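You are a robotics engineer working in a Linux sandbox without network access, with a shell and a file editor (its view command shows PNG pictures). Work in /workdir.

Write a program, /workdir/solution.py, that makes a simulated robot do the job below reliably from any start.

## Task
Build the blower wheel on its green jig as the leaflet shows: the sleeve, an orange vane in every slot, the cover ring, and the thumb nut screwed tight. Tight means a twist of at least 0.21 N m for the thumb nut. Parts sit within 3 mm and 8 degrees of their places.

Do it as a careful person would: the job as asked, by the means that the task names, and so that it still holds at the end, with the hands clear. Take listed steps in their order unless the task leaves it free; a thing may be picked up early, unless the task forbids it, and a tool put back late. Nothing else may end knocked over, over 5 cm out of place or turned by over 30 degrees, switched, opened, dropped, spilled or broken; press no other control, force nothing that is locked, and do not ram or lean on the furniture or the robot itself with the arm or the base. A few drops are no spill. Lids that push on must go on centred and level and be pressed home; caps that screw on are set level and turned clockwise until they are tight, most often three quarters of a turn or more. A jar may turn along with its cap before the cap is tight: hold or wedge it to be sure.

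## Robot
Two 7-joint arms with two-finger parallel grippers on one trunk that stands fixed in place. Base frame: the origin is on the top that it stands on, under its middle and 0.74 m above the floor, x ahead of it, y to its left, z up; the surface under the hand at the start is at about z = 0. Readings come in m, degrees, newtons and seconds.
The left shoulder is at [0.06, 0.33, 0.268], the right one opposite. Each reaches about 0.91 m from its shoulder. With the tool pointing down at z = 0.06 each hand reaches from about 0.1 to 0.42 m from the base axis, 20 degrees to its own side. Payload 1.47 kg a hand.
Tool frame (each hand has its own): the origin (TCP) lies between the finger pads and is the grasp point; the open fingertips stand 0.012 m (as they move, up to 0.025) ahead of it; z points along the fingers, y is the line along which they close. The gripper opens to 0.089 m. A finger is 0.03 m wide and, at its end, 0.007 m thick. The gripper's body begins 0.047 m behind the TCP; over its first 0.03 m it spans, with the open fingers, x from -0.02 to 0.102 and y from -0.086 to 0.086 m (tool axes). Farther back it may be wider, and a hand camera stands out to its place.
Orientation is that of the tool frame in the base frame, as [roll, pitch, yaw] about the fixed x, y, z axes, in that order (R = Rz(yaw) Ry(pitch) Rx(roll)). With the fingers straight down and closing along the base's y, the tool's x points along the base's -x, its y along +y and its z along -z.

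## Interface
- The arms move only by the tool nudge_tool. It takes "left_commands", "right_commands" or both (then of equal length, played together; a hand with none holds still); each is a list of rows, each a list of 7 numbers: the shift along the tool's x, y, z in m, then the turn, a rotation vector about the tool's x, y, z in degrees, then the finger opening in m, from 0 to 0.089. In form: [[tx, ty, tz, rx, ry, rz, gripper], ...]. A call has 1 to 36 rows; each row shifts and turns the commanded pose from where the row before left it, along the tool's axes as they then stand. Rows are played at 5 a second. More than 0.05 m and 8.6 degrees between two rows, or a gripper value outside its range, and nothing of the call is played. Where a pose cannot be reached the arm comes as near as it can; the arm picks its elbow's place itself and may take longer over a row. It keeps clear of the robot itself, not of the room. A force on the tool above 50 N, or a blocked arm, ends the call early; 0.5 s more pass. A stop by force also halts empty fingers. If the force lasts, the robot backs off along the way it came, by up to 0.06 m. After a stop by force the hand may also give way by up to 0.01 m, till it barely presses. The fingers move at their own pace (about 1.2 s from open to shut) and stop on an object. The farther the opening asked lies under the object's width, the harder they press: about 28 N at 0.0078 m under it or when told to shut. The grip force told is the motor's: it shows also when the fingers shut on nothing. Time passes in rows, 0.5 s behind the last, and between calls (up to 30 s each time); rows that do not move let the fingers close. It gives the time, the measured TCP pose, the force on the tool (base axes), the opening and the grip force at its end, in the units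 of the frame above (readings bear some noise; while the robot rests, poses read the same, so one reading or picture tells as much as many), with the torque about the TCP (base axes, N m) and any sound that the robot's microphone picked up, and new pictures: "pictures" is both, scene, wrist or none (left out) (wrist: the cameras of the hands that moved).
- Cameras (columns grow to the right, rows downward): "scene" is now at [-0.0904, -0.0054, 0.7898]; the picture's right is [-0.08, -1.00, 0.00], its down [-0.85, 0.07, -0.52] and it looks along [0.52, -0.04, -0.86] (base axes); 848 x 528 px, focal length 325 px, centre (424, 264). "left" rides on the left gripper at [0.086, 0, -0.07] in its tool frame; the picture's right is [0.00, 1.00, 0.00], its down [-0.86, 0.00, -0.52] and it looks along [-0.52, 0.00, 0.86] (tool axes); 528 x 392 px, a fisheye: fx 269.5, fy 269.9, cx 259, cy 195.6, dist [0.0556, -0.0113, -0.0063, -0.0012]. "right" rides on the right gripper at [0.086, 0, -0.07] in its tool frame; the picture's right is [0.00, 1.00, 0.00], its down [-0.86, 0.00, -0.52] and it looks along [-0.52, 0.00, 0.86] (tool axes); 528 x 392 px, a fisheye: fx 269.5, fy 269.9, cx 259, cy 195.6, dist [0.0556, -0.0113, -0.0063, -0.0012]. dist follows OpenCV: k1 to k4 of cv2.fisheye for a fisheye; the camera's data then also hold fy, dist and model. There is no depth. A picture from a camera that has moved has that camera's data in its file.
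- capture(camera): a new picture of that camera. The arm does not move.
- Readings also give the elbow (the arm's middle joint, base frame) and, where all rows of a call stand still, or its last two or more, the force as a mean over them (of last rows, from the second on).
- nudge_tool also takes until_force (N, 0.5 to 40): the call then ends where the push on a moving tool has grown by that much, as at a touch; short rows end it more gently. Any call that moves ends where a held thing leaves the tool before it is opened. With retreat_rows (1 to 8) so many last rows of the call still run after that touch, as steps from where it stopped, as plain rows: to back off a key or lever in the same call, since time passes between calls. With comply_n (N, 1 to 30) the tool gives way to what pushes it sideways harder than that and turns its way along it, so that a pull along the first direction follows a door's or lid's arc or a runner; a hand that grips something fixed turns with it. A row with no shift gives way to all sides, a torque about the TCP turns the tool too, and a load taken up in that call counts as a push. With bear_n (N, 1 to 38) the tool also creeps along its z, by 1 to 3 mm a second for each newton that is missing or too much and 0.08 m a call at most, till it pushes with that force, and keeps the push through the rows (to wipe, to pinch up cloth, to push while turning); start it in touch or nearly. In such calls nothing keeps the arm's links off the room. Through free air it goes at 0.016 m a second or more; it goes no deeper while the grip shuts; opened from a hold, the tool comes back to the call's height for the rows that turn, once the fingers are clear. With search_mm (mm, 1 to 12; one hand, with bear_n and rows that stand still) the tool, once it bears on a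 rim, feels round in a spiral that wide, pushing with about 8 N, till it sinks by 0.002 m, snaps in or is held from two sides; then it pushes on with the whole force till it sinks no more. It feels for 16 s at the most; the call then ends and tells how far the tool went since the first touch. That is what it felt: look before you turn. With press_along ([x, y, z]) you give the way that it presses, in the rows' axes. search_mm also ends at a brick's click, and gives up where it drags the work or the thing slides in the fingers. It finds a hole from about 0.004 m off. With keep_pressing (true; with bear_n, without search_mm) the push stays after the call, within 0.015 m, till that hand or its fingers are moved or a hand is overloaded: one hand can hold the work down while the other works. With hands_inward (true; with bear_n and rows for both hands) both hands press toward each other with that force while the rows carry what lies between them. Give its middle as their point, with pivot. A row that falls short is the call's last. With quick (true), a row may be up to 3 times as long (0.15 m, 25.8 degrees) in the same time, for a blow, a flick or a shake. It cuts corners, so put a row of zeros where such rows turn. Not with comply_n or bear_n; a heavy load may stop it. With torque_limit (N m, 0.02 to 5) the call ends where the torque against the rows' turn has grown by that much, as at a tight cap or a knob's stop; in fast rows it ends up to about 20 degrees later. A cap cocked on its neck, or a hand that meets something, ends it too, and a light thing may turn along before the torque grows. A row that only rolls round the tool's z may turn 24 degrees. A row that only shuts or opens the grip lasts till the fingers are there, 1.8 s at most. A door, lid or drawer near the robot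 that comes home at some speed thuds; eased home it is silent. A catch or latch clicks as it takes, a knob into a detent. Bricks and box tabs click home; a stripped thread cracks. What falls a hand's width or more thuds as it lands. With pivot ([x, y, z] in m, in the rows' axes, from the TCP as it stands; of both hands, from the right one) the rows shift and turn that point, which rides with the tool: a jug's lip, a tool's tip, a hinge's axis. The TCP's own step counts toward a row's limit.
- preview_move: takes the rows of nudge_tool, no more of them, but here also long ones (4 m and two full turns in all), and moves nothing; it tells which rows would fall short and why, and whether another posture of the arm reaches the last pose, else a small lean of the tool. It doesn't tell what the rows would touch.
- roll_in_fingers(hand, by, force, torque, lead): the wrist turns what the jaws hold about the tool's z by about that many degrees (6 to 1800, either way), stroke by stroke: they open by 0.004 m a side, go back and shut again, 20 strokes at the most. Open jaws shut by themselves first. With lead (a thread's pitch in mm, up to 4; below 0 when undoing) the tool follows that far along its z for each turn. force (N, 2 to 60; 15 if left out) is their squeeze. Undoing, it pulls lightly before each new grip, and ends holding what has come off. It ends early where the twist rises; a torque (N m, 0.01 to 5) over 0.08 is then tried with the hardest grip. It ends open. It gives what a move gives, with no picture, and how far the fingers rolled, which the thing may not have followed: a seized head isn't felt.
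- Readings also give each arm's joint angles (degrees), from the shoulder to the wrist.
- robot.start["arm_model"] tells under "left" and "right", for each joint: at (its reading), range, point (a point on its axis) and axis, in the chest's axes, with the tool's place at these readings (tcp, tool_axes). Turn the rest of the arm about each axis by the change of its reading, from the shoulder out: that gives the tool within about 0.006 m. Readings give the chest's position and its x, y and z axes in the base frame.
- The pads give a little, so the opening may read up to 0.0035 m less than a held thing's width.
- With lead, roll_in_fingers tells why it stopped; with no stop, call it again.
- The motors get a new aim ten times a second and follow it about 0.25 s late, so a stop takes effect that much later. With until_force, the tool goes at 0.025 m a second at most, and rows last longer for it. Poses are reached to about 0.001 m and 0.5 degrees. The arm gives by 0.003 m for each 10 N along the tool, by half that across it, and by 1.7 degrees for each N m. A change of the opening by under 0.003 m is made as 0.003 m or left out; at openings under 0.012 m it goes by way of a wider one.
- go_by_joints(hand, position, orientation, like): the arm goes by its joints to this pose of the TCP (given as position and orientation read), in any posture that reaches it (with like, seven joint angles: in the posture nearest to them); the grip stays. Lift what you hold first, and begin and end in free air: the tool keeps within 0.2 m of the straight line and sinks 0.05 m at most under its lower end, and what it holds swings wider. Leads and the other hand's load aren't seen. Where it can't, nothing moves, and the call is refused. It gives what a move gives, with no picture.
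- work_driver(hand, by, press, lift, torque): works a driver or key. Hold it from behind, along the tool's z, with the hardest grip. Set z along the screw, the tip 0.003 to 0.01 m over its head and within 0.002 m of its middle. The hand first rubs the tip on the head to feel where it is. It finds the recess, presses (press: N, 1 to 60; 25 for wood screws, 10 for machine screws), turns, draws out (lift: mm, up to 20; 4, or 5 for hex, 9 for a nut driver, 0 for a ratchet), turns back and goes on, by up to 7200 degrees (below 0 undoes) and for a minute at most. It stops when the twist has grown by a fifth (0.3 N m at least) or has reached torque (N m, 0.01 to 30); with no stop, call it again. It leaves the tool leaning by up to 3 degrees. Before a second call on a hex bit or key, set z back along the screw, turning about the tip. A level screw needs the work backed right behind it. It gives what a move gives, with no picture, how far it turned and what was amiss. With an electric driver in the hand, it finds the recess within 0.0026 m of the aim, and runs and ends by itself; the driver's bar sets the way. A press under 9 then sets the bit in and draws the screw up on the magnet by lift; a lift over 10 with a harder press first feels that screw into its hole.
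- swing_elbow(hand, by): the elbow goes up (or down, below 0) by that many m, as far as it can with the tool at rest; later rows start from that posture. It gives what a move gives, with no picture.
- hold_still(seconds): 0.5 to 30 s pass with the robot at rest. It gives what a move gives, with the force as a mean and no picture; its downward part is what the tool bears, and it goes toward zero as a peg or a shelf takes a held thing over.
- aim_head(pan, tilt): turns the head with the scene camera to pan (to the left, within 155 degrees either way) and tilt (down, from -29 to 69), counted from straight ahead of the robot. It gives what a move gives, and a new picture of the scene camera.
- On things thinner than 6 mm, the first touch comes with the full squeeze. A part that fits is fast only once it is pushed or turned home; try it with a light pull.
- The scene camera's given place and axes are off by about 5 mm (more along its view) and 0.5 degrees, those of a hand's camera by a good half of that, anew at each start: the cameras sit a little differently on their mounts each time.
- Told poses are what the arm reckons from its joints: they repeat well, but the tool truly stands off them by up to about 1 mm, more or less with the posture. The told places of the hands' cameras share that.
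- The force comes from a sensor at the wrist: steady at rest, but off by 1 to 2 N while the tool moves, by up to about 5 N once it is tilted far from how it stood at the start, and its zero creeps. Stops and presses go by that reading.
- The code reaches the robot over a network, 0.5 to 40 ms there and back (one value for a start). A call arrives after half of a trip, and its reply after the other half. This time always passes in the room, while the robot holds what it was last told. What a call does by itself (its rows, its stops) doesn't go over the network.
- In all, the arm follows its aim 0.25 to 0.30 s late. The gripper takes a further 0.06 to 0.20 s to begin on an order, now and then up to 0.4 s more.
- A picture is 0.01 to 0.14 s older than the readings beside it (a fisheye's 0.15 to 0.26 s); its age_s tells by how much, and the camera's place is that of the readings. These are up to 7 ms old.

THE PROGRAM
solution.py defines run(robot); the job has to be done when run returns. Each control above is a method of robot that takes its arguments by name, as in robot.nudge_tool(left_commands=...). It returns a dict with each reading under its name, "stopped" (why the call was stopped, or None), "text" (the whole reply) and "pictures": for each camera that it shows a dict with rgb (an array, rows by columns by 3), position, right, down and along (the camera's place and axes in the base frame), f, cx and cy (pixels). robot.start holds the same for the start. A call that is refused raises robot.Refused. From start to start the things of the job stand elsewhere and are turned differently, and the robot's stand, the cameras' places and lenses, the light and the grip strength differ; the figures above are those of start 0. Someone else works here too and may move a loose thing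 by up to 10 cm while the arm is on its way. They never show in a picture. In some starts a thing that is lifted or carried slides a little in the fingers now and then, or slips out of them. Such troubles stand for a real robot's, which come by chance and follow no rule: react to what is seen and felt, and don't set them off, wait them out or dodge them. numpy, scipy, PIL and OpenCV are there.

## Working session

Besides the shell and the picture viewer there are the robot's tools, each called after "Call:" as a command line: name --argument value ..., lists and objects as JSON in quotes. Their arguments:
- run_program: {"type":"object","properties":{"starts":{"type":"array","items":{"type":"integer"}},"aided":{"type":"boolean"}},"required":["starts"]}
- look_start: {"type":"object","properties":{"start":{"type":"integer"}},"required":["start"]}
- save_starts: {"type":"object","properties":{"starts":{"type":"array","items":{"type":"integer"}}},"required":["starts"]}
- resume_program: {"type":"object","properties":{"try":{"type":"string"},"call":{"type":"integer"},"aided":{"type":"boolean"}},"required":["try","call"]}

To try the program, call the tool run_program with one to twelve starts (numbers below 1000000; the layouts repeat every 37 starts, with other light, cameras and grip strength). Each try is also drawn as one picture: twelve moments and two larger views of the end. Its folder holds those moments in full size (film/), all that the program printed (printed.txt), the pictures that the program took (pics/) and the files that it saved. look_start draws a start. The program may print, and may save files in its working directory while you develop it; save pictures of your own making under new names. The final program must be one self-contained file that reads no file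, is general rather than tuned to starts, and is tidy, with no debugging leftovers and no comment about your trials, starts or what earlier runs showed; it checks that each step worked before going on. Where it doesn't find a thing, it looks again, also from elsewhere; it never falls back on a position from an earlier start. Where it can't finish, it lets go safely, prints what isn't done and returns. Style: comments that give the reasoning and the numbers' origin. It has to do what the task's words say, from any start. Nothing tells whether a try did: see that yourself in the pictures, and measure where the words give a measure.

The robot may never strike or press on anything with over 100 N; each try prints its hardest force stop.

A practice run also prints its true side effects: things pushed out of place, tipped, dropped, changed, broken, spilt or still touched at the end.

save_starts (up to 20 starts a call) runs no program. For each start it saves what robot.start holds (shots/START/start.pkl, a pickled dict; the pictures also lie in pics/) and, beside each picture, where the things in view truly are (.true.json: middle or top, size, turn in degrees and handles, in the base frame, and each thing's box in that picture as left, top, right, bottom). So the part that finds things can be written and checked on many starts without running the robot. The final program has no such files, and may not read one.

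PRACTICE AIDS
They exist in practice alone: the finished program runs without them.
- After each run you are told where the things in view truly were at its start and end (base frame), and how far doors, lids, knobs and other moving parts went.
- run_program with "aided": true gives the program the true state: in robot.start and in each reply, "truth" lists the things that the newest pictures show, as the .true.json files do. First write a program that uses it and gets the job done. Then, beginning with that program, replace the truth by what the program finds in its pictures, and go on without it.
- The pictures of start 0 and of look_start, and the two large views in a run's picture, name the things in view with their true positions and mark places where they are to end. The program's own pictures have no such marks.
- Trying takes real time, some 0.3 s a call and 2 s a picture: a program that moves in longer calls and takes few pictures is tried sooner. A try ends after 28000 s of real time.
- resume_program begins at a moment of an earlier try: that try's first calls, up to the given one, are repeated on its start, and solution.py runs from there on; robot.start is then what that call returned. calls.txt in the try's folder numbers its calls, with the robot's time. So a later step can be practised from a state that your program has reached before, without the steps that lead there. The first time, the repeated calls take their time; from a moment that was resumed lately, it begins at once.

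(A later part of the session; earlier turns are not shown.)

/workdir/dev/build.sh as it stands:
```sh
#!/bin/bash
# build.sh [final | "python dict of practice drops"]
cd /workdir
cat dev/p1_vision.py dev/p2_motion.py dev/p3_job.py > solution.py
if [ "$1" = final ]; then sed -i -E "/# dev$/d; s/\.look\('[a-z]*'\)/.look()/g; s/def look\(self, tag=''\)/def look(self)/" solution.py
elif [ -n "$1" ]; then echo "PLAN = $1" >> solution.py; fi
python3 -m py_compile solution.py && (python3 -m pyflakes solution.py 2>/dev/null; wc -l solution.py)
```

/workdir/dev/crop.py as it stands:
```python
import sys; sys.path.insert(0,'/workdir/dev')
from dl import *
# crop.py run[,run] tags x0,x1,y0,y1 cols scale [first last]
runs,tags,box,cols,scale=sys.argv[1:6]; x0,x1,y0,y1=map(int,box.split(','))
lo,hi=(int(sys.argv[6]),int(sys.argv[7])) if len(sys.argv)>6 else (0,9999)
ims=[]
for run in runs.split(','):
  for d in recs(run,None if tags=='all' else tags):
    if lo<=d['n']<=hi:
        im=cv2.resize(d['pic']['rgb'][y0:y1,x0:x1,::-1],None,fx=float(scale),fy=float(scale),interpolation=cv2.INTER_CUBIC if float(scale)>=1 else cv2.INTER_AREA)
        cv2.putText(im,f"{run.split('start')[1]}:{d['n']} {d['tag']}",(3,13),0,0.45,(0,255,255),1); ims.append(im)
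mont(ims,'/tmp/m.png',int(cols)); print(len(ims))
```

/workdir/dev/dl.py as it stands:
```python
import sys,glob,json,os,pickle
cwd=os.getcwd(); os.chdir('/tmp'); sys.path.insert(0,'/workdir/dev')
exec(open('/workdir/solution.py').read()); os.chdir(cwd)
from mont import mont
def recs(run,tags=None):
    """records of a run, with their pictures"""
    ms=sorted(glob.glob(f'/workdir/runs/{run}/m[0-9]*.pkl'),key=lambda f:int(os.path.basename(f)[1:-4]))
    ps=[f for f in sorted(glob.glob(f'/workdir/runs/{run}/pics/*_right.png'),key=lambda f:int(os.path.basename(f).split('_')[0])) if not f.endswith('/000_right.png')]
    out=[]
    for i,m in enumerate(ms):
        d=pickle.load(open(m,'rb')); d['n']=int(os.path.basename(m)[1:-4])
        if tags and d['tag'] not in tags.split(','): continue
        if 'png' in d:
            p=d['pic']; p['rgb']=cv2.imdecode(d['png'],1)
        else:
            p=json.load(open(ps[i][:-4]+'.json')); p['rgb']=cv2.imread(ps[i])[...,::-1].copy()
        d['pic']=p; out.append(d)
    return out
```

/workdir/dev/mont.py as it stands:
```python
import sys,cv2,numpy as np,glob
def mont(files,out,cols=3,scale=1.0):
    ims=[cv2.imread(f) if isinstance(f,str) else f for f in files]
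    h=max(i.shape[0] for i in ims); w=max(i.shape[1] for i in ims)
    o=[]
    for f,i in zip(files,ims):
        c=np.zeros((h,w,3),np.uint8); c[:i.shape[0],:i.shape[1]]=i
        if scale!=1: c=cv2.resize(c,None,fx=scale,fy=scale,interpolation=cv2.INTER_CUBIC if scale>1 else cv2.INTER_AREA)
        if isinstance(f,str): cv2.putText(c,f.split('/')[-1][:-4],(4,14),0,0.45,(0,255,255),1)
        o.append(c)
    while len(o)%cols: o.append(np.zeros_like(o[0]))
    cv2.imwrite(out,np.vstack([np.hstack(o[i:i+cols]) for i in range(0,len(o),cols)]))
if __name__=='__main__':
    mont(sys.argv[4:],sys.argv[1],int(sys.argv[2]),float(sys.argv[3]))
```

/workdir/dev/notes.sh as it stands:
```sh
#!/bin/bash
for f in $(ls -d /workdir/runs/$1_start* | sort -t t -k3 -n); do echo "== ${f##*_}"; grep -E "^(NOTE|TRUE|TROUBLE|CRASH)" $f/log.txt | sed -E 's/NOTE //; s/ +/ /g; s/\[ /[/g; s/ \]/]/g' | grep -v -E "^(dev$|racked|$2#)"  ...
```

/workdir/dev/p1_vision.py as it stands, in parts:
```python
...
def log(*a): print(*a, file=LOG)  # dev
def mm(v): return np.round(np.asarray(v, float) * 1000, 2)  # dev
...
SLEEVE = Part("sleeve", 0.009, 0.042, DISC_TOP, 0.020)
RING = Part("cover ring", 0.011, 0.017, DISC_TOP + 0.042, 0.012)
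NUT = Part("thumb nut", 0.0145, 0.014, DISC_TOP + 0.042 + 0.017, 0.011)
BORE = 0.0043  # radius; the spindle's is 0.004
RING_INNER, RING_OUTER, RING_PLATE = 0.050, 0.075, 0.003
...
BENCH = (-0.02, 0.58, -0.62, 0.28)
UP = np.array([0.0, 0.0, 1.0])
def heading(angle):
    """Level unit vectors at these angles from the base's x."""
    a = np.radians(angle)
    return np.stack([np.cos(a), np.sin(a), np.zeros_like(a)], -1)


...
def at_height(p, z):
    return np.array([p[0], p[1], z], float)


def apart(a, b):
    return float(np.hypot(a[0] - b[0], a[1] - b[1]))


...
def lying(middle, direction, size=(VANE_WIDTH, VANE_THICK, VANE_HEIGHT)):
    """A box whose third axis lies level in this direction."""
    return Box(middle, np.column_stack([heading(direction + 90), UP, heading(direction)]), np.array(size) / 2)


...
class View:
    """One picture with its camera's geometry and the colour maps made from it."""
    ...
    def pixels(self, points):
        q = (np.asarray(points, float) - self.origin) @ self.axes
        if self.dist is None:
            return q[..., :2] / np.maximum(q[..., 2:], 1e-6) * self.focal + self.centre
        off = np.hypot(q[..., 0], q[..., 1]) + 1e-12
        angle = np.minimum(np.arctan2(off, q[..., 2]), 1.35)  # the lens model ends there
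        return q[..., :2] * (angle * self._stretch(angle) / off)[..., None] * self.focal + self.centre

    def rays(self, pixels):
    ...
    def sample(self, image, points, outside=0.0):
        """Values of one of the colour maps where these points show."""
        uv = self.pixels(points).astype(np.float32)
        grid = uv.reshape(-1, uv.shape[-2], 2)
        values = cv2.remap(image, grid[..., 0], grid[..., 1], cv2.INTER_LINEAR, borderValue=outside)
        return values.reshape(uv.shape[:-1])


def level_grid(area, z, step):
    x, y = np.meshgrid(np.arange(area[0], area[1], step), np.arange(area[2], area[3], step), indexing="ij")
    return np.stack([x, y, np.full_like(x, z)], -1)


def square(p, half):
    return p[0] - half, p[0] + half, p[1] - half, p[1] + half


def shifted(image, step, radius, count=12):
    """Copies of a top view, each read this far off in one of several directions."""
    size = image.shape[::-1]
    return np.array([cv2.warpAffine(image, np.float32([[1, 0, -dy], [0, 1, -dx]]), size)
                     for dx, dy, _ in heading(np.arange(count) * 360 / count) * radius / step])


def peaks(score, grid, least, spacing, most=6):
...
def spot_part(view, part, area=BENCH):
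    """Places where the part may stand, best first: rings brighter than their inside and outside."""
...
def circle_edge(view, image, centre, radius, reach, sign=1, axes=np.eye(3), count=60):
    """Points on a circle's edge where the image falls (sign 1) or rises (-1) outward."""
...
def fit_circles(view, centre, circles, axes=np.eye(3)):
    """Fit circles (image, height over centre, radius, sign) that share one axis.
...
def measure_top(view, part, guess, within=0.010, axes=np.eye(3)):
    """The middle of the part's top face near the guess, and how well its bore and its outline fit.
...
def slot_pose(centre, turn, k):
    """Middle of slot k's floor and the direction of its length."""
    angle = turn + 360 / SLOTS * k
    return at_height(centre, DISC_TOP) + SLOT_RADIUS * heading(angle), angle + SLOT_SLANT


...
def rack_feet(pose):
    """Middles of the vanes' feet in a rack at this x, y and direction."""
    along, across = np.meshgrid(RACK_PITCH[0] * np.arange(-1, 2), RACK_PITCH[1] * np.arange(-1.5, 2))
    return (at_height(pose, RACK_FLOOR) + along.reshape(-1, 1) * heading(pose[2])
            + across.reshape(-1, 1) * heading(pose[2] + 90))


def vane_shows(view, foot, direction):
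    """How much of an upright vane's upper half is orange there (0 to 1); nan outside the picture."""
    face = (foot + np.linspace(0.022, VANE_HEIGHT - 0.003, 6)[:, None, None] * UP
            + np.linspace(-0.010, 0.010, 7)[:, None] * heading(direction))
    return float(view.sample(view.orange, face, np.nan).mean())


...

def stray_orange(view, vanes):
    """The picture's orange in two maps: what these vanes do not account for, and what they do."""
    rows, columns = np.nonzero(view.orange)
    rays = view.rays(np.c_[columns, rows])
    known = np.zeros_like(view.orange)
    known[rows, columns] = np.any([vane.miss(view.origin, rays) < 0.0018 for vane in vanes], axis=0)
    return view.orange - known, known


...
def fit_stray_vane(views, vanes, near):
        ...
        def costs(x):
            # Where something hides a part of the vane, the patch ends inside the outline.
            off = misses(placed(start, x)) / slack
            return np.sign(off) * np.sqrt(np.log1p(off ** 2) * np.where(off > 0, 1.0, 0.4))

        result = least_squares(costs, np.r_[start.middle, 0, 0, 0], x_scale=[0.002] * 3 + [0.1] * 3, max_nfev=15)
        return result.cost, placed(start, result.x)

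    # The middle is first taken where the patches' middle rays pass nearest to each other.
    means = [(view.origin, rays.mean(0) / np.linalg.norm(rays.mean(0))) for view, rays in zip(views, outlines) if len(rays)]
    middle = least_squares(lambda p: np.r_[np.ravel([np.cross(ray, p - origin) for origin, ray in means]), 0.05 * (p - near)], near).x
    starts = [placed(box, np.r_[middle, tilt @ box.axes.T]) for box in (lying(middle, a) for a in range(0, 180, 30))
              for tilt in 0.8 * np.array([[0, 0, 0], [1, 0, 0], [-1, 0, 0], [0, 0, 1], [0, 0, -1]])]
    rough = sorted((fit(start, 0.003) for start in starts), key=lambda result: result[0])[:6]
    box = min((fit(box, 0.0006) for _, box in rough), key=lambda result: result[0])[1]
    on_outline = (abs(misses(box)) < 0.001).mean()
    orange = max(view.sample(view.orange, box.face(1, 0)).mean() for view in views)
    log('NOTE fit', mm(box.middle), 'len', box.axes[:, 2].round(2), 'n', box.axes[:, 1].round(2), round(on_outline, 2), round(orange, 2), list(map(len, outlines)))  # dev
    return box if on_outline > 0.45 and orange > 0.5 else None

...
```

```bash
cd /workdir; dev/notes.sh 031 "vise|spots" 170 100
```

```text
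== start26
dev drop 2 [409.6 -290.6 165.5]
TRUE sleeve [431. -278. 8.] -22.0 90
dev drop 7 [296.2 -98.1 164.6]
dev drop 4 [281.9 -6.3 164.4]
== start27
dev drop 0 [199.6 -262.5 141.8]
TRUE sleeve [164. -278. 21.] -73.0 0
dev drop 8 [323.5 -212.1 163.7]
TRUE thumb nut [396. -122. 7.] -140.0 0
dev drop 1 [341.5 62.8 165.4]
TRUE cover ring [345. 62. 9.] -77.0 0
== start28
dev drop 2 [150.6 -34.7 165.4]
TRUE sleeve [121. -11. 21.] -103.0 0
dev drop 2 [302.7 -464.7 165.1]
TRUE thumb nut [298. -484. 7.] -50.0 0
dev drop 9 [224.1 -175.5 139.5]
TRUE cover ring [225. -176. 41.] 146.0 0
== start29
dev drop 8 [269.1 -95.6 164.4]
TRUE sleeve [248. -31. 21.] -74.0 0
dev drop 2 [452.6 -363.1 165.1]
TRUE thumb nut [393. -313. 7.] 115.0 180
dev drop 7 [288.9 -87.3 164.5]
TRUE cover ring [313. 22. 13.] 166.0 3
== start30
dev drop 4 [346.4 -101.8 164.8]
TRUE sleeve [453. -72. 8.] 23.0 90
dev drop 2 [146.7 -128.2 165.6]
TRUE thumb nut [126. -197. 7.] 93.0 180
dev drop 0 [303.5 65.3 165.9]
TRUE cover ring [304. 66. 9.] -98.0 0
== start31
dev drop 0 [386. -401.6 165.5]
TRUE sleeve [355. -377. 14.] 91.0 90
dev drop 1 [409.4 -326.3 164.7]
TRUE thumb nut [447. -383. 7.] -25.0 180
dev drop 4 [331.9 -76.7 164.8]
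TRUE cover ring [338. -12. 9.] 164.0 0
== start32
dev drop 2 [400.2 -339.4 164.9]
TRUE sleeve [404. -370. 8.] 131.0 90
dev drop 6 [300.6 -406.1 164.8]
TRUE thumb nut [286. -540. 7.] -141.0 180
dev drop 4 [303.7 -64.2 164.6]
TRUE cover ring [305. -11. 9.] 107.0 0
== start33
dev drop 4 [308.4 -159. 165.6]
TRUE sleeve [399. -128. 21.] -109.0 0
dev drop 2 [396.9 -184.9 165.3]
TRUE thumb nut [438. -330. 7.] -147.0 180
dev drop 9 [275.8 -175.7 140.]
TRUE cover ring [289. -161. 41.] 97.0 0
```

```bash
cd /workdir; python3 - <<'E'
import sys; sys.path.insert(0,'dev')
from dl import *
ims=[]
for s in (26,30,31,32):
    R=recs(f'031_start{s}','round')[:3]
    for d in R:
        t=[t for t in d['truth'] if 'sleeve' in t['name']]
        v=View(d['pic'],d['mount']); 
        if not t: continue
        u=v.pixels(np.array(t[0]['centre'])).astype(int)
        im=cv2.getRectSubPix(d['pic']['rgb'][...,::-1].copy(),(100,100),(float(u[0]),float(u[1])))
        ims.append(cv2.resize(im,None,fx=2.2,fy=2.2,interpolation=cv2.INTER_CUBIC))
for s in (29,30,32,33):
    R=recs(f'031_start{s}','round')[3:6]
    for d in R:
        t=[t for t in d['truth'] if 'nut' in t['name']]
        v=View(d['pic'],d['mount']); 
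        if not t: continue
        u=v.pixels(np.array(t[0]['centre'])).astype(int)
        im=cv2.getRectSubPix(d['pic']['rgb'][...,::-1].copy(),(100,100),(float(u[0]),float(u[1])))
        ims.append(cv2.resize(im,None,fx=2.2,fy=2.2,interpolation=cv2.INTER_CUBIC))
mont(ims,'/tmp/m.png',6)
E
python3 dev/crop.py 031_start26 survey 0,528,0,392 3 0.7 60 70 >/dev/null; cp /tmp/m.png /tmp/m2.png; python3 - <<'E'
import sys; sys.path.insert(0,'/workdir/dev')
from dl import *
for d in recs('031_start26')[-9:]: print(d['n'],d['tag'],[t['name'] for t in d['truth'] if 'vane' not in t['name']])
ims=[]
for s,a in [(s,0) for s in (26,30,31,32)]+[(s,3) for s in (29,30,32,33)]:
    for d in recs(f'031_start{s}','round')[a:a+3]:
        t=[t for t in d['truth'] if ('nut' if a else 'sleeve') in t['name']]
        v=View(d['pic'],d['mount']); 
        if not t: continue
        u=v.pixels(np.array(t[0]['centre'])).astype(int)
        im=cv2.getRectSubPix(d['pic']['rgb'][...,::-1].copy(),(100,100),(float(u[0]),float(u[1])))
        ims.append(cv2.resize(im,None,fx=2.2,fy=2.2,interpolation=cv2.INTER_CUBIC))
mont(ims,'/tmp/m.png',6)
E
```

```text
48 down ['spacer sleeve', 'cover ring', 'thumb nut', 'small black dome nut']
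53 survey []
55 survey []
57 survey []
60 hover []
64 down []
69 survey []
71 survey []
73 survey []
```

View /tmp/m.png

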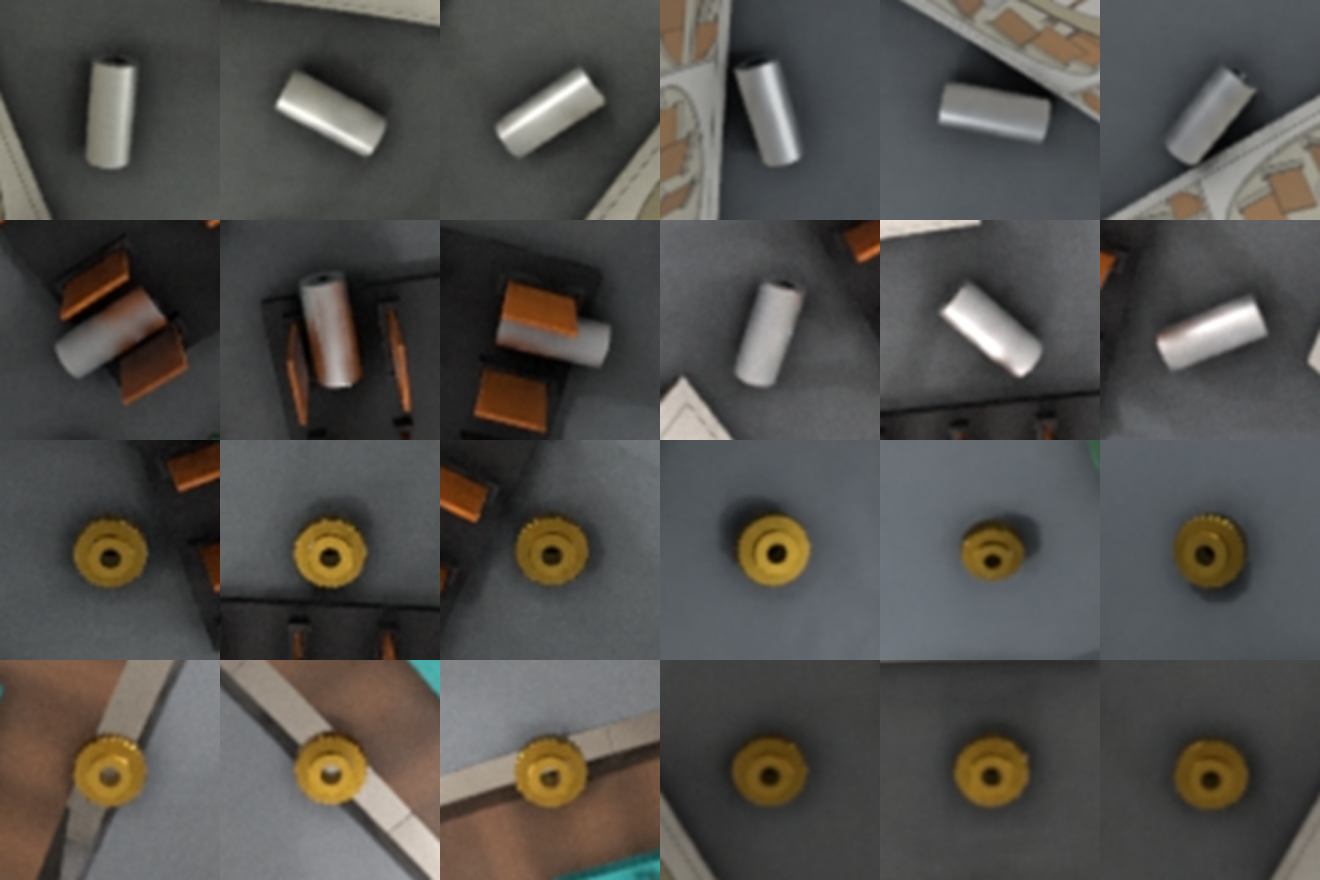

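View /tmp/m2.png

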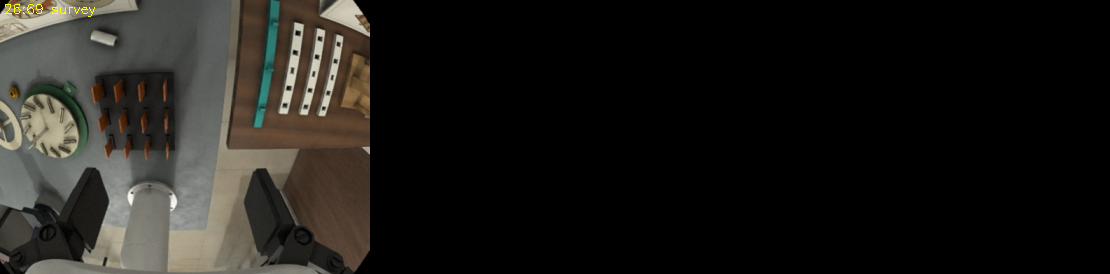

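```bash
cd /workdir; python3 - <<'E'
import sys; sys.path.insert(0,'/workdir/dev')
from dl import *
ims=[]
for d in recs('031_start26')[-8:]:
    v=View(d['pic'],d['mount']); f=spot_part(v,NUT); print(d['n'],[(round(s,2),mm(p)[:2]) for s,p in f])
    u=v.pixels(np.array([0.315,-0.03,0.01]))
    im=cv2.getRectSubPix(d['pic']['rgb'][...,::-1].copy(),(130,130),(float(u[0]),float(u[1])))
    ims.append(cv2.resize(im,None,fx=2,fy=2,interpolation=cv2.INTER_CUBIC))
mont(ims,'/tmp/m.png',4)
E
```

```text
53 [(0.97, array([358., -50.]))]
55 [(0.99, array([356.5, -39.5]))]
57 [(1.0, array([358., -35.]))]
60 [(0.9, array([352., -26.]))]
64 [(0.87, array([352. , -24.5]))]
69 [(0.97, array([358., -50.]))]
71 [(0.99, array([358. , -39.5]))]
73 [(1.0, array([358., -35.]))]
```

View /tmp/m.png

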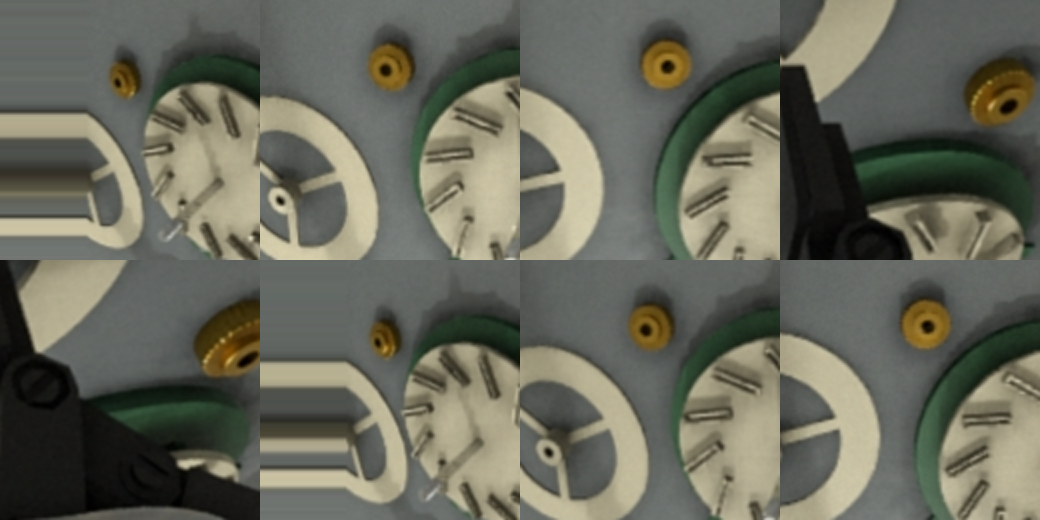

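```bash
cd /workdir; python3 - <<'E'
s=open('dev/p1_vision.py').read()
s=s.replace('''    # The middle is first taken where the patches' middle rays pass nearest to each other.
    means = [(view.origin, rays.mean(0) / np.linalg.norm(rays.mean(0))) for view, rays in zip(views, outlines) if len(rays)]
    middle = least_squares(lambda p: np.r_[np.ravel([np.cross(ray, p - origin) for origin, ray in means]), 0.05 * (p - near)], near).x
''','''    middle = meeting([(view.origin, rays.mean(0)) for view, rays in zip(views, outlines) if len(rays)], near)
''')
s=s.replace('''def stray_orange(view, vanes):''','''def meeting(lines, near):
    """Where these lines of sight (origin, direction) pass nearest to each other; near decides if they do not."""
    def misses(p):
        return np.r_[np.ravel([np.cross(ray, p - origin) / np.linalg.norm(ray) for origin, ray in lines]), 0.05 * (p - near)]

    return least_squares(misses, near).x


def fit_upright(views, part, near):
    """The middle of the part's top, at whatever height, if it stands upright near this place; or None."""
    tops = [(view.origin, *measure_top(view, part, at_height(near, part.height), 0.015)) for view in views]
    lines = [(origin, top - origin) for origin, top, bore, outline in tops if bore > 0.4 and bore + outline > 0.6]
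    log('NOTE upright', [(round(b, 2), round(o, 2)) for _, _, b, o in tops])  # dev
    if len(lines) < 2:
        return None
    top = meeting(lines, at_height(near, part.height))
    return top if top[2] > part.height - 0.004 else None


def fit_nut(views, near):
    """The middle of the nut near this place and whether it lies hub up; or None."""
    lines = []
    grid = level_grid(square(near, 0.035), NUT.height / 2, 0.0005)
    for view in views:
        outlines, _ = cv2.findContours(np.uint8(view.sample(view.yellow, grid) > 0.5), cv2.RETR_EXTERNAL, cv2.CHAIN_APPROX_NONE)
        for outline in outlines:
            (column, row), radius = cv2.minEnclosingCircle(outline)
            if 0.9 < radius * 0.0005 / NUT.radius < 1.4 and cv2.contourArea(outline) > 1.8 * radius ** 2:
                lines.append((view.origin, grid[round(row), round(column)] - view.origin))
    if len(lines) < 2:
        return None
    head = meeting(lines, at_height(near, NUT.height / 2))

    def brass_at_bore(rise):
        bore = head + rise * UP + 0.0035 * heading(np.arange(0, 360, 20))
        return sum(view.sample(view.warmth, bore).mean() for view in views)

    # The bore's mouth lies on the head, or a hub's length higher.
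    hub_up = brass_at_bore(NUT.height - NUT_HEAD / 2) < brass_at_bore(NUT_HEAD / 2)
    log('NOTE nut', mm(head), hub_up, round(brass_at_bore(0.01)), round(brass_at_bore(0.004)))  # dev
    return head + (1 if hub_up else -1) * (NUT.height - NUT_HEAD) / 2 * UP, hub_up


def spot_lying_sleeve(views, area=BENCH):
    """Places with a bright bar of the sleeve's size in these views, best first, and their scores."""
    step, count = 0.003, 24
    grid = level_grid(area, SLEEVE.radius, step)
    total = 0.0
    for view in views:
        light = np.log(view.sample(view.light, grid, 255.0) + 15)
        near, mid, far = (shifted(light, step, radius, count) for radius in (0.014, 0.021, 0.028))
        inside = np.minimum(light, np.minimum(near, np.roll(near, 12, axis=0)))
        # Beside it, at its corners and beyond its ends; one of the eight may touch a neighbour.
        outside = [np.roll(ring, k, axis=0) for ring, ks in ((near, (6, 18)), (mid, (3, 9, 15, 21)), (far, (0, 12))) for k in ks]
        total = total + np.clip(inside - np.sort(outside, axis=0)[-2], 0, 0.5)
    return peaks(total.max(0), grid, 0.2, 0.03)


def fit_lying_sleeve(views, near):
    """The box round a sleeve that lies near this place, or None."""
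    logs = [np.log(view.light + 15) for view in views]
    along = np.linspace(-0.018, 0.018, 9)[:, None]

    def contrast(pose, margin):
        """How much brighter it is inside the outline than outside: along both sides and at both ends."""
        middle, axis, falls = pose[:3], heading(pose[3]), []
        for view, image in zip(views, logs):
            across = np.cross(axis, middle - view.origin)
            across /= np.linalg.norm(across)
            edges = [(middle + along * axis + side * SLEEVE.radius * across, side * across) for side in (1, -1)]
            edges += [(middle + end * SLEEVE.height / 2 * axis + 0.8 * SLEEVE.radius * UP + along / 4 * across, end * axis) for end in (1, -1)]
            falls.append([np.clip(view.sample(image, p - margin * out) - view.sample(image, p + margin * out), -0.5, 0.5).mean()
                          for p, out in edges])
        return np.mean(falls, axis=0)

    spots = spot_lying_sleeve(views, square(near, 0.06))
    if not spots:
        return None
    pose = max((np.r_[spots[0][1], direction] for direction in range(0, 180, 10)), key=lambda p: contrast(p, 0.004).sum())
    for margin in (0.003, 0.0015):
        pose = minimize(lambda p: -contrast(p, margin).sum(), pose, method="Nelder-Mead",
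                        options={"initial_simplex": pose + np.r_[np.zeros((1, 4)), np.diag([margin] * 3 + [4])], "maxfev": 200}).x
    log('NOTE sleeve', mm(pose[:3]), round(pose[3]), contrast(pose, 0.003).round(2), round(spots[0][0], 2))  # dev
    if contrast(pose, 0.003).min() < 0.1:
        return None
    return lying(pose[:3], pose[3], (2 * SLEEVE.radius, 2 * SLEEVE.radius, SLEEVE.height))


def stray_orange(view, vanes):''')
s=s.replace('''BORE = 0.0043''','''NUT_HEAD = 0.008  # thickness of its knurled disc; the rest of its height is a hub
BORE = 0.0043''')
open('dev/p1_vision.py','w').write(s)
E
dev/build.sh; cat > /tmp/t.py <<'E'
import sys; sys.path.insert(0,'/workdir/dev')
from dl import *
import dl,time
dl.log=lambda *a: print('    ',*a[:])
for s in range(26,34):
    R=recs(f'031_start{s}','round,survey')[3:]
    i=0; print('==',s)
    for part in (SLEEVE,NUT,RING):
        sv=[View(d['pic'],d['mount']) for d in R[i:i+3]]; i+=3
        if i>=len(R) or R[i]['tag']!='round': continue
        G=R[i:i+3]; i+=3
        rv=[View(d['pic'],d['mount']) for d in G]
        t=[t for d in G for t in d['truth'] if part.name in t['name']][0]; c=np.array(t['centre'])
        print('  ',part.name,mm(c),t['yaw'],t['tilt'])
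        near=c+[0.004,-0.004,0]
        if part is SLEEVE:
            print('     spots',[(round(s,2),*mm(p)[:2].round().tolist()) for s,p in spot_lying_sleeve(sv)]); fit_lying_sleeve(rv,near)
        if part is NUT: fit_nut(rv,near)
        else:
            top=fit_upright(rv,part,near); print('     top',None if top is None else mm(top))
E
python3 /tmp/t.py 2>&1 | sed -E 's/NOTE //; s/ +/ /g; s/\[ /[/g' | tr '\n' '|' | sed 's/|==/\n==/g; s/| thumb/\n  thumb/g; s/| cover/\n  cover/g'
```

```text
1530 solution.py
== 26| sleeve [431. -278. 8.] -22.0 90| spots [(1.5, 427.0, -281.0), (1.03, 58.0, -275.0), (1.0, 322.0, -602.0), (1.0, 358.0, -602.0), (0.84, 256.0, 76.0), (0.6, 433.0, -548.0)]| sleeve [430.72 -277.93 9.42] 69 [0.5 0.5 0.5 0.5] 1.5| upright [(0.0, 0.0), (0.0, 0.0), (0.0, 0.0)]| top None
== 27| sleeve [164. -278. 21.] -73.0 0| spots [(1.13, 64.0, -275.0), (0.94, 304.0, 271.0), (0.9, 256.0, 238.0), (0.72, 334.0, 73.0), (0.62, 94.0, -287.0), (0.54, 355.0, -602.0)]| sleeve [116.05 -323.25 9.97] 70 [0.01 0.28 0.28 -0.02] 1.5| upright [(0.98, 1.0), (0.68, 0.98), (1.0, 1.0)]| top [163.28 -278.06 41.51]
  thumb nut [396. -122. 7.] -140.0 0| nut [396.4 -121.48 10.75] False 180 129
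  cover ring [345. 62. 9.] -77.0 0| upright [(1.0, 0.98), (1.0, 0.95), (1.0, 0.98)]| top [345. 62.62 17.03]
== 28| sleeve [121. -11. 21.] -103.0 0| spots [(1.07, 61.0, -275.0), (0.75, 229.0, 271.0), (0.73, 208.0, 235.0), (0.72, 433.0, -245.0), (0.68, 364.0, -602.0), (0.66, 289.0, 34.0)]| sleeve [79.65 35.11 7.28] 119 [0.05 -0.01 -0.03 0.05] 0.38| upright [(1.0, 1.0), (1.0, 1.0), (1.0, 0.97)]| top [120.72 -11.11 41.5 ]
  thumb nut [298. -484. 7.] -50.0 0| nut [298.42 -484.88 11.48] False 185 135
  cover ring [225. -176. 41.] 146.0 0| upright [(0.5, 0.05), (0.55, 0.05), (0.47, 0.05)]| top None
== 29| sleeve [248. -31. 21.] -74.0 0| spots [(1.18, 61.0, -275.0), (1.0, 325.0, -599.0), (1.0, 358.0, -599.0), (1.0, 391.0, -599.0), (0.73, 292.0, 139.0), (0.67, 433.0, -548.0)]| sleeve [231.33 -73.3 19.63] 54 [0.28 0.1 0.19 0.19] 0.73| upright [(1.0, 0.97), (1.0, 0.95), (1.0, 0.97)]| top [248.51 -31.1 42.14]
  thumb nut [393. -313. 7.] 115.0 180| nut [392.86 -312.16 7.01] False 169 161
  cover ring [313. 22. 13.] 166.0 3| upright [(1.0, 0.85), (1.0, 0.85), (0.97, 0.9)]| top [313.1 22.75 21.61]
== 30| sleeve [453. -72. 8.] 23.0 90| spots [(1.5, 451.0, -74.0), (1.09, 61.0, -275.0), (0.92, 250.0, 238.0), (0.78, 292.0, 271.0), (0.58, 358.0, -602.0), (0.57, 298.0, 82.0)]| sleeve [453.8 -72.7 9.99] 113 [0.5 0.5 0.5 0.5] 1.5| upright [(0.35, 0.05), (0.0, 0.0), (0.57, 0.1)]| top None
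  thumb nut [126. -197. 7.] 93.0 180| nut [126.17 -197.32 7.13] True 166 177
  cover ring [304. 66. 9.] -98.0 0| upright [(1.0, 0.92), (1.0, 0.9), (1.0, 0.95)]| top [303.9 66.09 16.76]
== 31| sleeve [355. -377. 14.] 91.0 90| spots [(1.21, 64.0, -275.0), (0.99, 349.0, -377.0), (0.97, 256.0, 187.0), (0.85, 250.0, 262.0), (0.85, 331.0, -8.0), (0.57, 295.0, 271.0)]| sleeve [355.62 -376.89 15.98] -2 [0.42 0.5 0.5 0.5 ] 1.5| upright [(0.4, 0.03), (0.37, 0.08), (0.0, 0.0)]| top None
  thumb nut [447. -383. 7.] -25.0 180| nut [447.21 -382.51 7.83] False 147 141
  cover ring [338. -12. 9.] 164.0 0| upright [(0.98, 0.92), (0.93, 0.93), (1.0, 1.0)]| top [337.75 -12.28 17.38]
== 32| sleeve [404. -370. 8.] 131.0 90| spots [(1.5, 400.0, -374.0), (0.83, 61.0, -275.0), (0.79, 253.0, 238.0), (0.67, 304.0, 25.0), (0.64, 295.0, 271.0), (0.61, 358.0, -602.0)]| sleeve [405.45 -370.84 9.08] 40 [0.5 0.5 0.5 0.5] 1.5| upright [(0.0, 0.0), (0.25, 0.02), (0.0, 0.0)]| top None
  thumb nut [286. -540. 7.] -141.0 180| nut [285.83 -541.02 7.83] False 240 213
  cover ring [305. -11. 9.] 107.0 0| upright [(1.0, 0.88), (0.97, 0.95), (1.0, 0.97)]| top [306.16 -11.71 17.47]
== 33| sleeve [399. -128. 21.] -109.0 0| spots [(1.05, 61.0, -275.0), (0.83, 256.0, 238.0), (0.76, 352.0, 46.0), (0.65, 292.0, 268.0), (0.6, 358.0, -602.0), (0.5, 268.0, -371.0)]| sleeve [341.25 -179.39 19.45] 81 [0.03 0.43 0.05 0.44] 1.0| upright [(0.92, 0.98), (0.85, 1.0), (0.82, 0.97)]| top [399.55 -128.99 41.55]
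  thumb nut [438. -330. 7.] -147.0 180| nut [438.53 -331.01 7.61] False 168 160
  cover ring [289. -161. 41.] 97.0 0| upright [(0.47, 0.0), (0.0, 0.0), (0.62, 0.05)]| top None|
```

```bash
cd /workdir; cat > /tmp/t.py <<'E'
import sys; sys.path.insert(0,'/workdir/dev')
from dl import *
for s in range(27,34):
    G=recs(f'031_start{s}','round')[3:6]
    rv=[View(d['pic'],d['mount']) for d in G]
    t=[t for d in G for t in d['truth'] if 'nut' in t['name'] and 'thumb' in t['name']][0]; c=np.array(t['centre'])
    out=[]
    for v in rv:
        top=at_height(c,0.014); a=np.degrees(np.arctan2(apart(v.origin,c),v.origin[2]))
        _,b,o=measure_top(v,NUT,top,0.015)
        # bore only
        bc,(sh,)=fit_circles(v,top,[(v.light,0,BORE,-1)])
        # outline height relative to bore
        best=[]
        for dz in np.arange(0.002,-0.016,-0.001):
            e=circle_edge(v,v.warmth,bc+dz*UP,NUT.radius,0.003)
            best.append((abs(np.linalg.norm((e-bc)[:,:2],axis=1)-NUT.radius)<0.0006).sum()/60)
        out.append(f"a{a:.0f} b{b:.2f} o{o:.2f} sh{sh:.1f} dz{2-np.argmax(best)}")
    print(s,t['tilt'],' | '.join(out))
E
python3 /tmp/t.py
```

```text
27 0 a20 b0.83 o0.95 sh0.9 dz-1 | a20 b0.90 o0.97 sh0.8 dz-1 | a20 b0.88 o0.83 sh1.0 dz-1
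28 0 a20 b0.97 o0.82 sh1.0 dz-2 | a20 b1.00 o0.90 sh0.9 dz-1 | a20 b0.90 o0.92 sh0.9 dz-2
29 180 a20 b0.75 o0.30 sh0.9 dz-6 | a20 b0.75 o0.37 sh0.9 dz-5 | a20 b0.33 o0.93 sh0.9 dz-5
30 180 a20 b0.63 o0.37 sh0.9 dz-4 | a34 b0.10 o0.87 sh0.6 dz-6 | a20 b0.32 o0.92 sh1.0 dz-6
31 180 a20 b0.88 o0.22 sh1.0 dz-5 | a20 b0.98 o0.27 sh1.0 dz-5 | a20 b0.95 o0.15 sh1.0 dz-5
32 180 a20 b0.90 o0.17 sh1.0 dz-5 | a21 b0.22 o0.85 sh0.7 dz-5 | a21 b0.25 o0.80 sh0.7 dz-4
33 180 a21 b0.33 o0.65 sh0.6 dz-5 | a21 b0.23 o0.92 sh0.5 dz-4 | a21 b0.12 o0.92 sh0.6 dz-5
```

```bash
cd /workdir; cat > /tmp/t.py <<'E'
import sys; sys.path.insert(0,'/workdir/dev')
from dl import *
import collections
out=collections.defaultdict(list)
for run in sorted(os.path.basename(r) for r in glob.glob('runs/02[349]_*')+glob.glob('runs/03[01]_*')):
    R=recs(run,'round')
    for i in range(0,len(R)-2,3):
        G=R[i:i+3]; d=G[0]
        if 'rack' not in d or not d['truth']: continue
        V=[View(g['pic'],g['mount']) for g in G]
        T=[t for g in G for t in g['truth'] if 'vane' in t['name']]
        c=np.mean([g['place'] for g in G],0)
        for name,cen,items in (('rack',d['rack'],[(f,d['rack'][2]) for f in rack_feet(d['rack'])]),('wheel',d['disc'],[slot_pose(d['disc'],d['turn'],k) for k in range(12)])):
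            if apart(c,cen)>0.06: continue
            for f,a in items:
                true=any(np.linalg.norm(np.array(t['centre'])-f-0.021*UP)<0.005 and min(t['tilt'],180-t['tilt'])<10 for t in T)
                out[name,true].append(sorted(np.nan_to_num([vane_shows(v,f,a) for v in V],nan=-1)))
for k,v in out.items():
    v=np.array(v); print(k,len(v),'min',np.percentile(v[:,0],[0,1,50,99,100]).round(2),'med',np.percentile(v[:,1],[0,1,50,99,100]).round(2),'max',np.percentile(v[:,2],[0,1,50,99,100]).round(2))
E
python3 /tmp/t.py
```

```text
('rack', True) 64 min [-1.   -0.19  0.99  1.    1.  ] med [0.93 0.95 1.   1.   1.  ] max [1. 1. 1. 1. 1.]
('rack', False) 92 min [-1.   -0.09  0.    0.05  0.59] med [0.   0.   0.   0.08 0.9 ] max [0.   0.   0.   0.69 1.  ]
('wheel', True) 31 min [0.   0.   0.71 0.99 0.99] med [0.52 0.55 0.95 1.   1.  ] max [0.97 0.97 1.   1.   1.  ]
('wheel', False) 41 min [0. 0. 0. 0. 0.] med [0. 0. 0. 0. 0.] max [0. 0. 0. 0. 0.]
```

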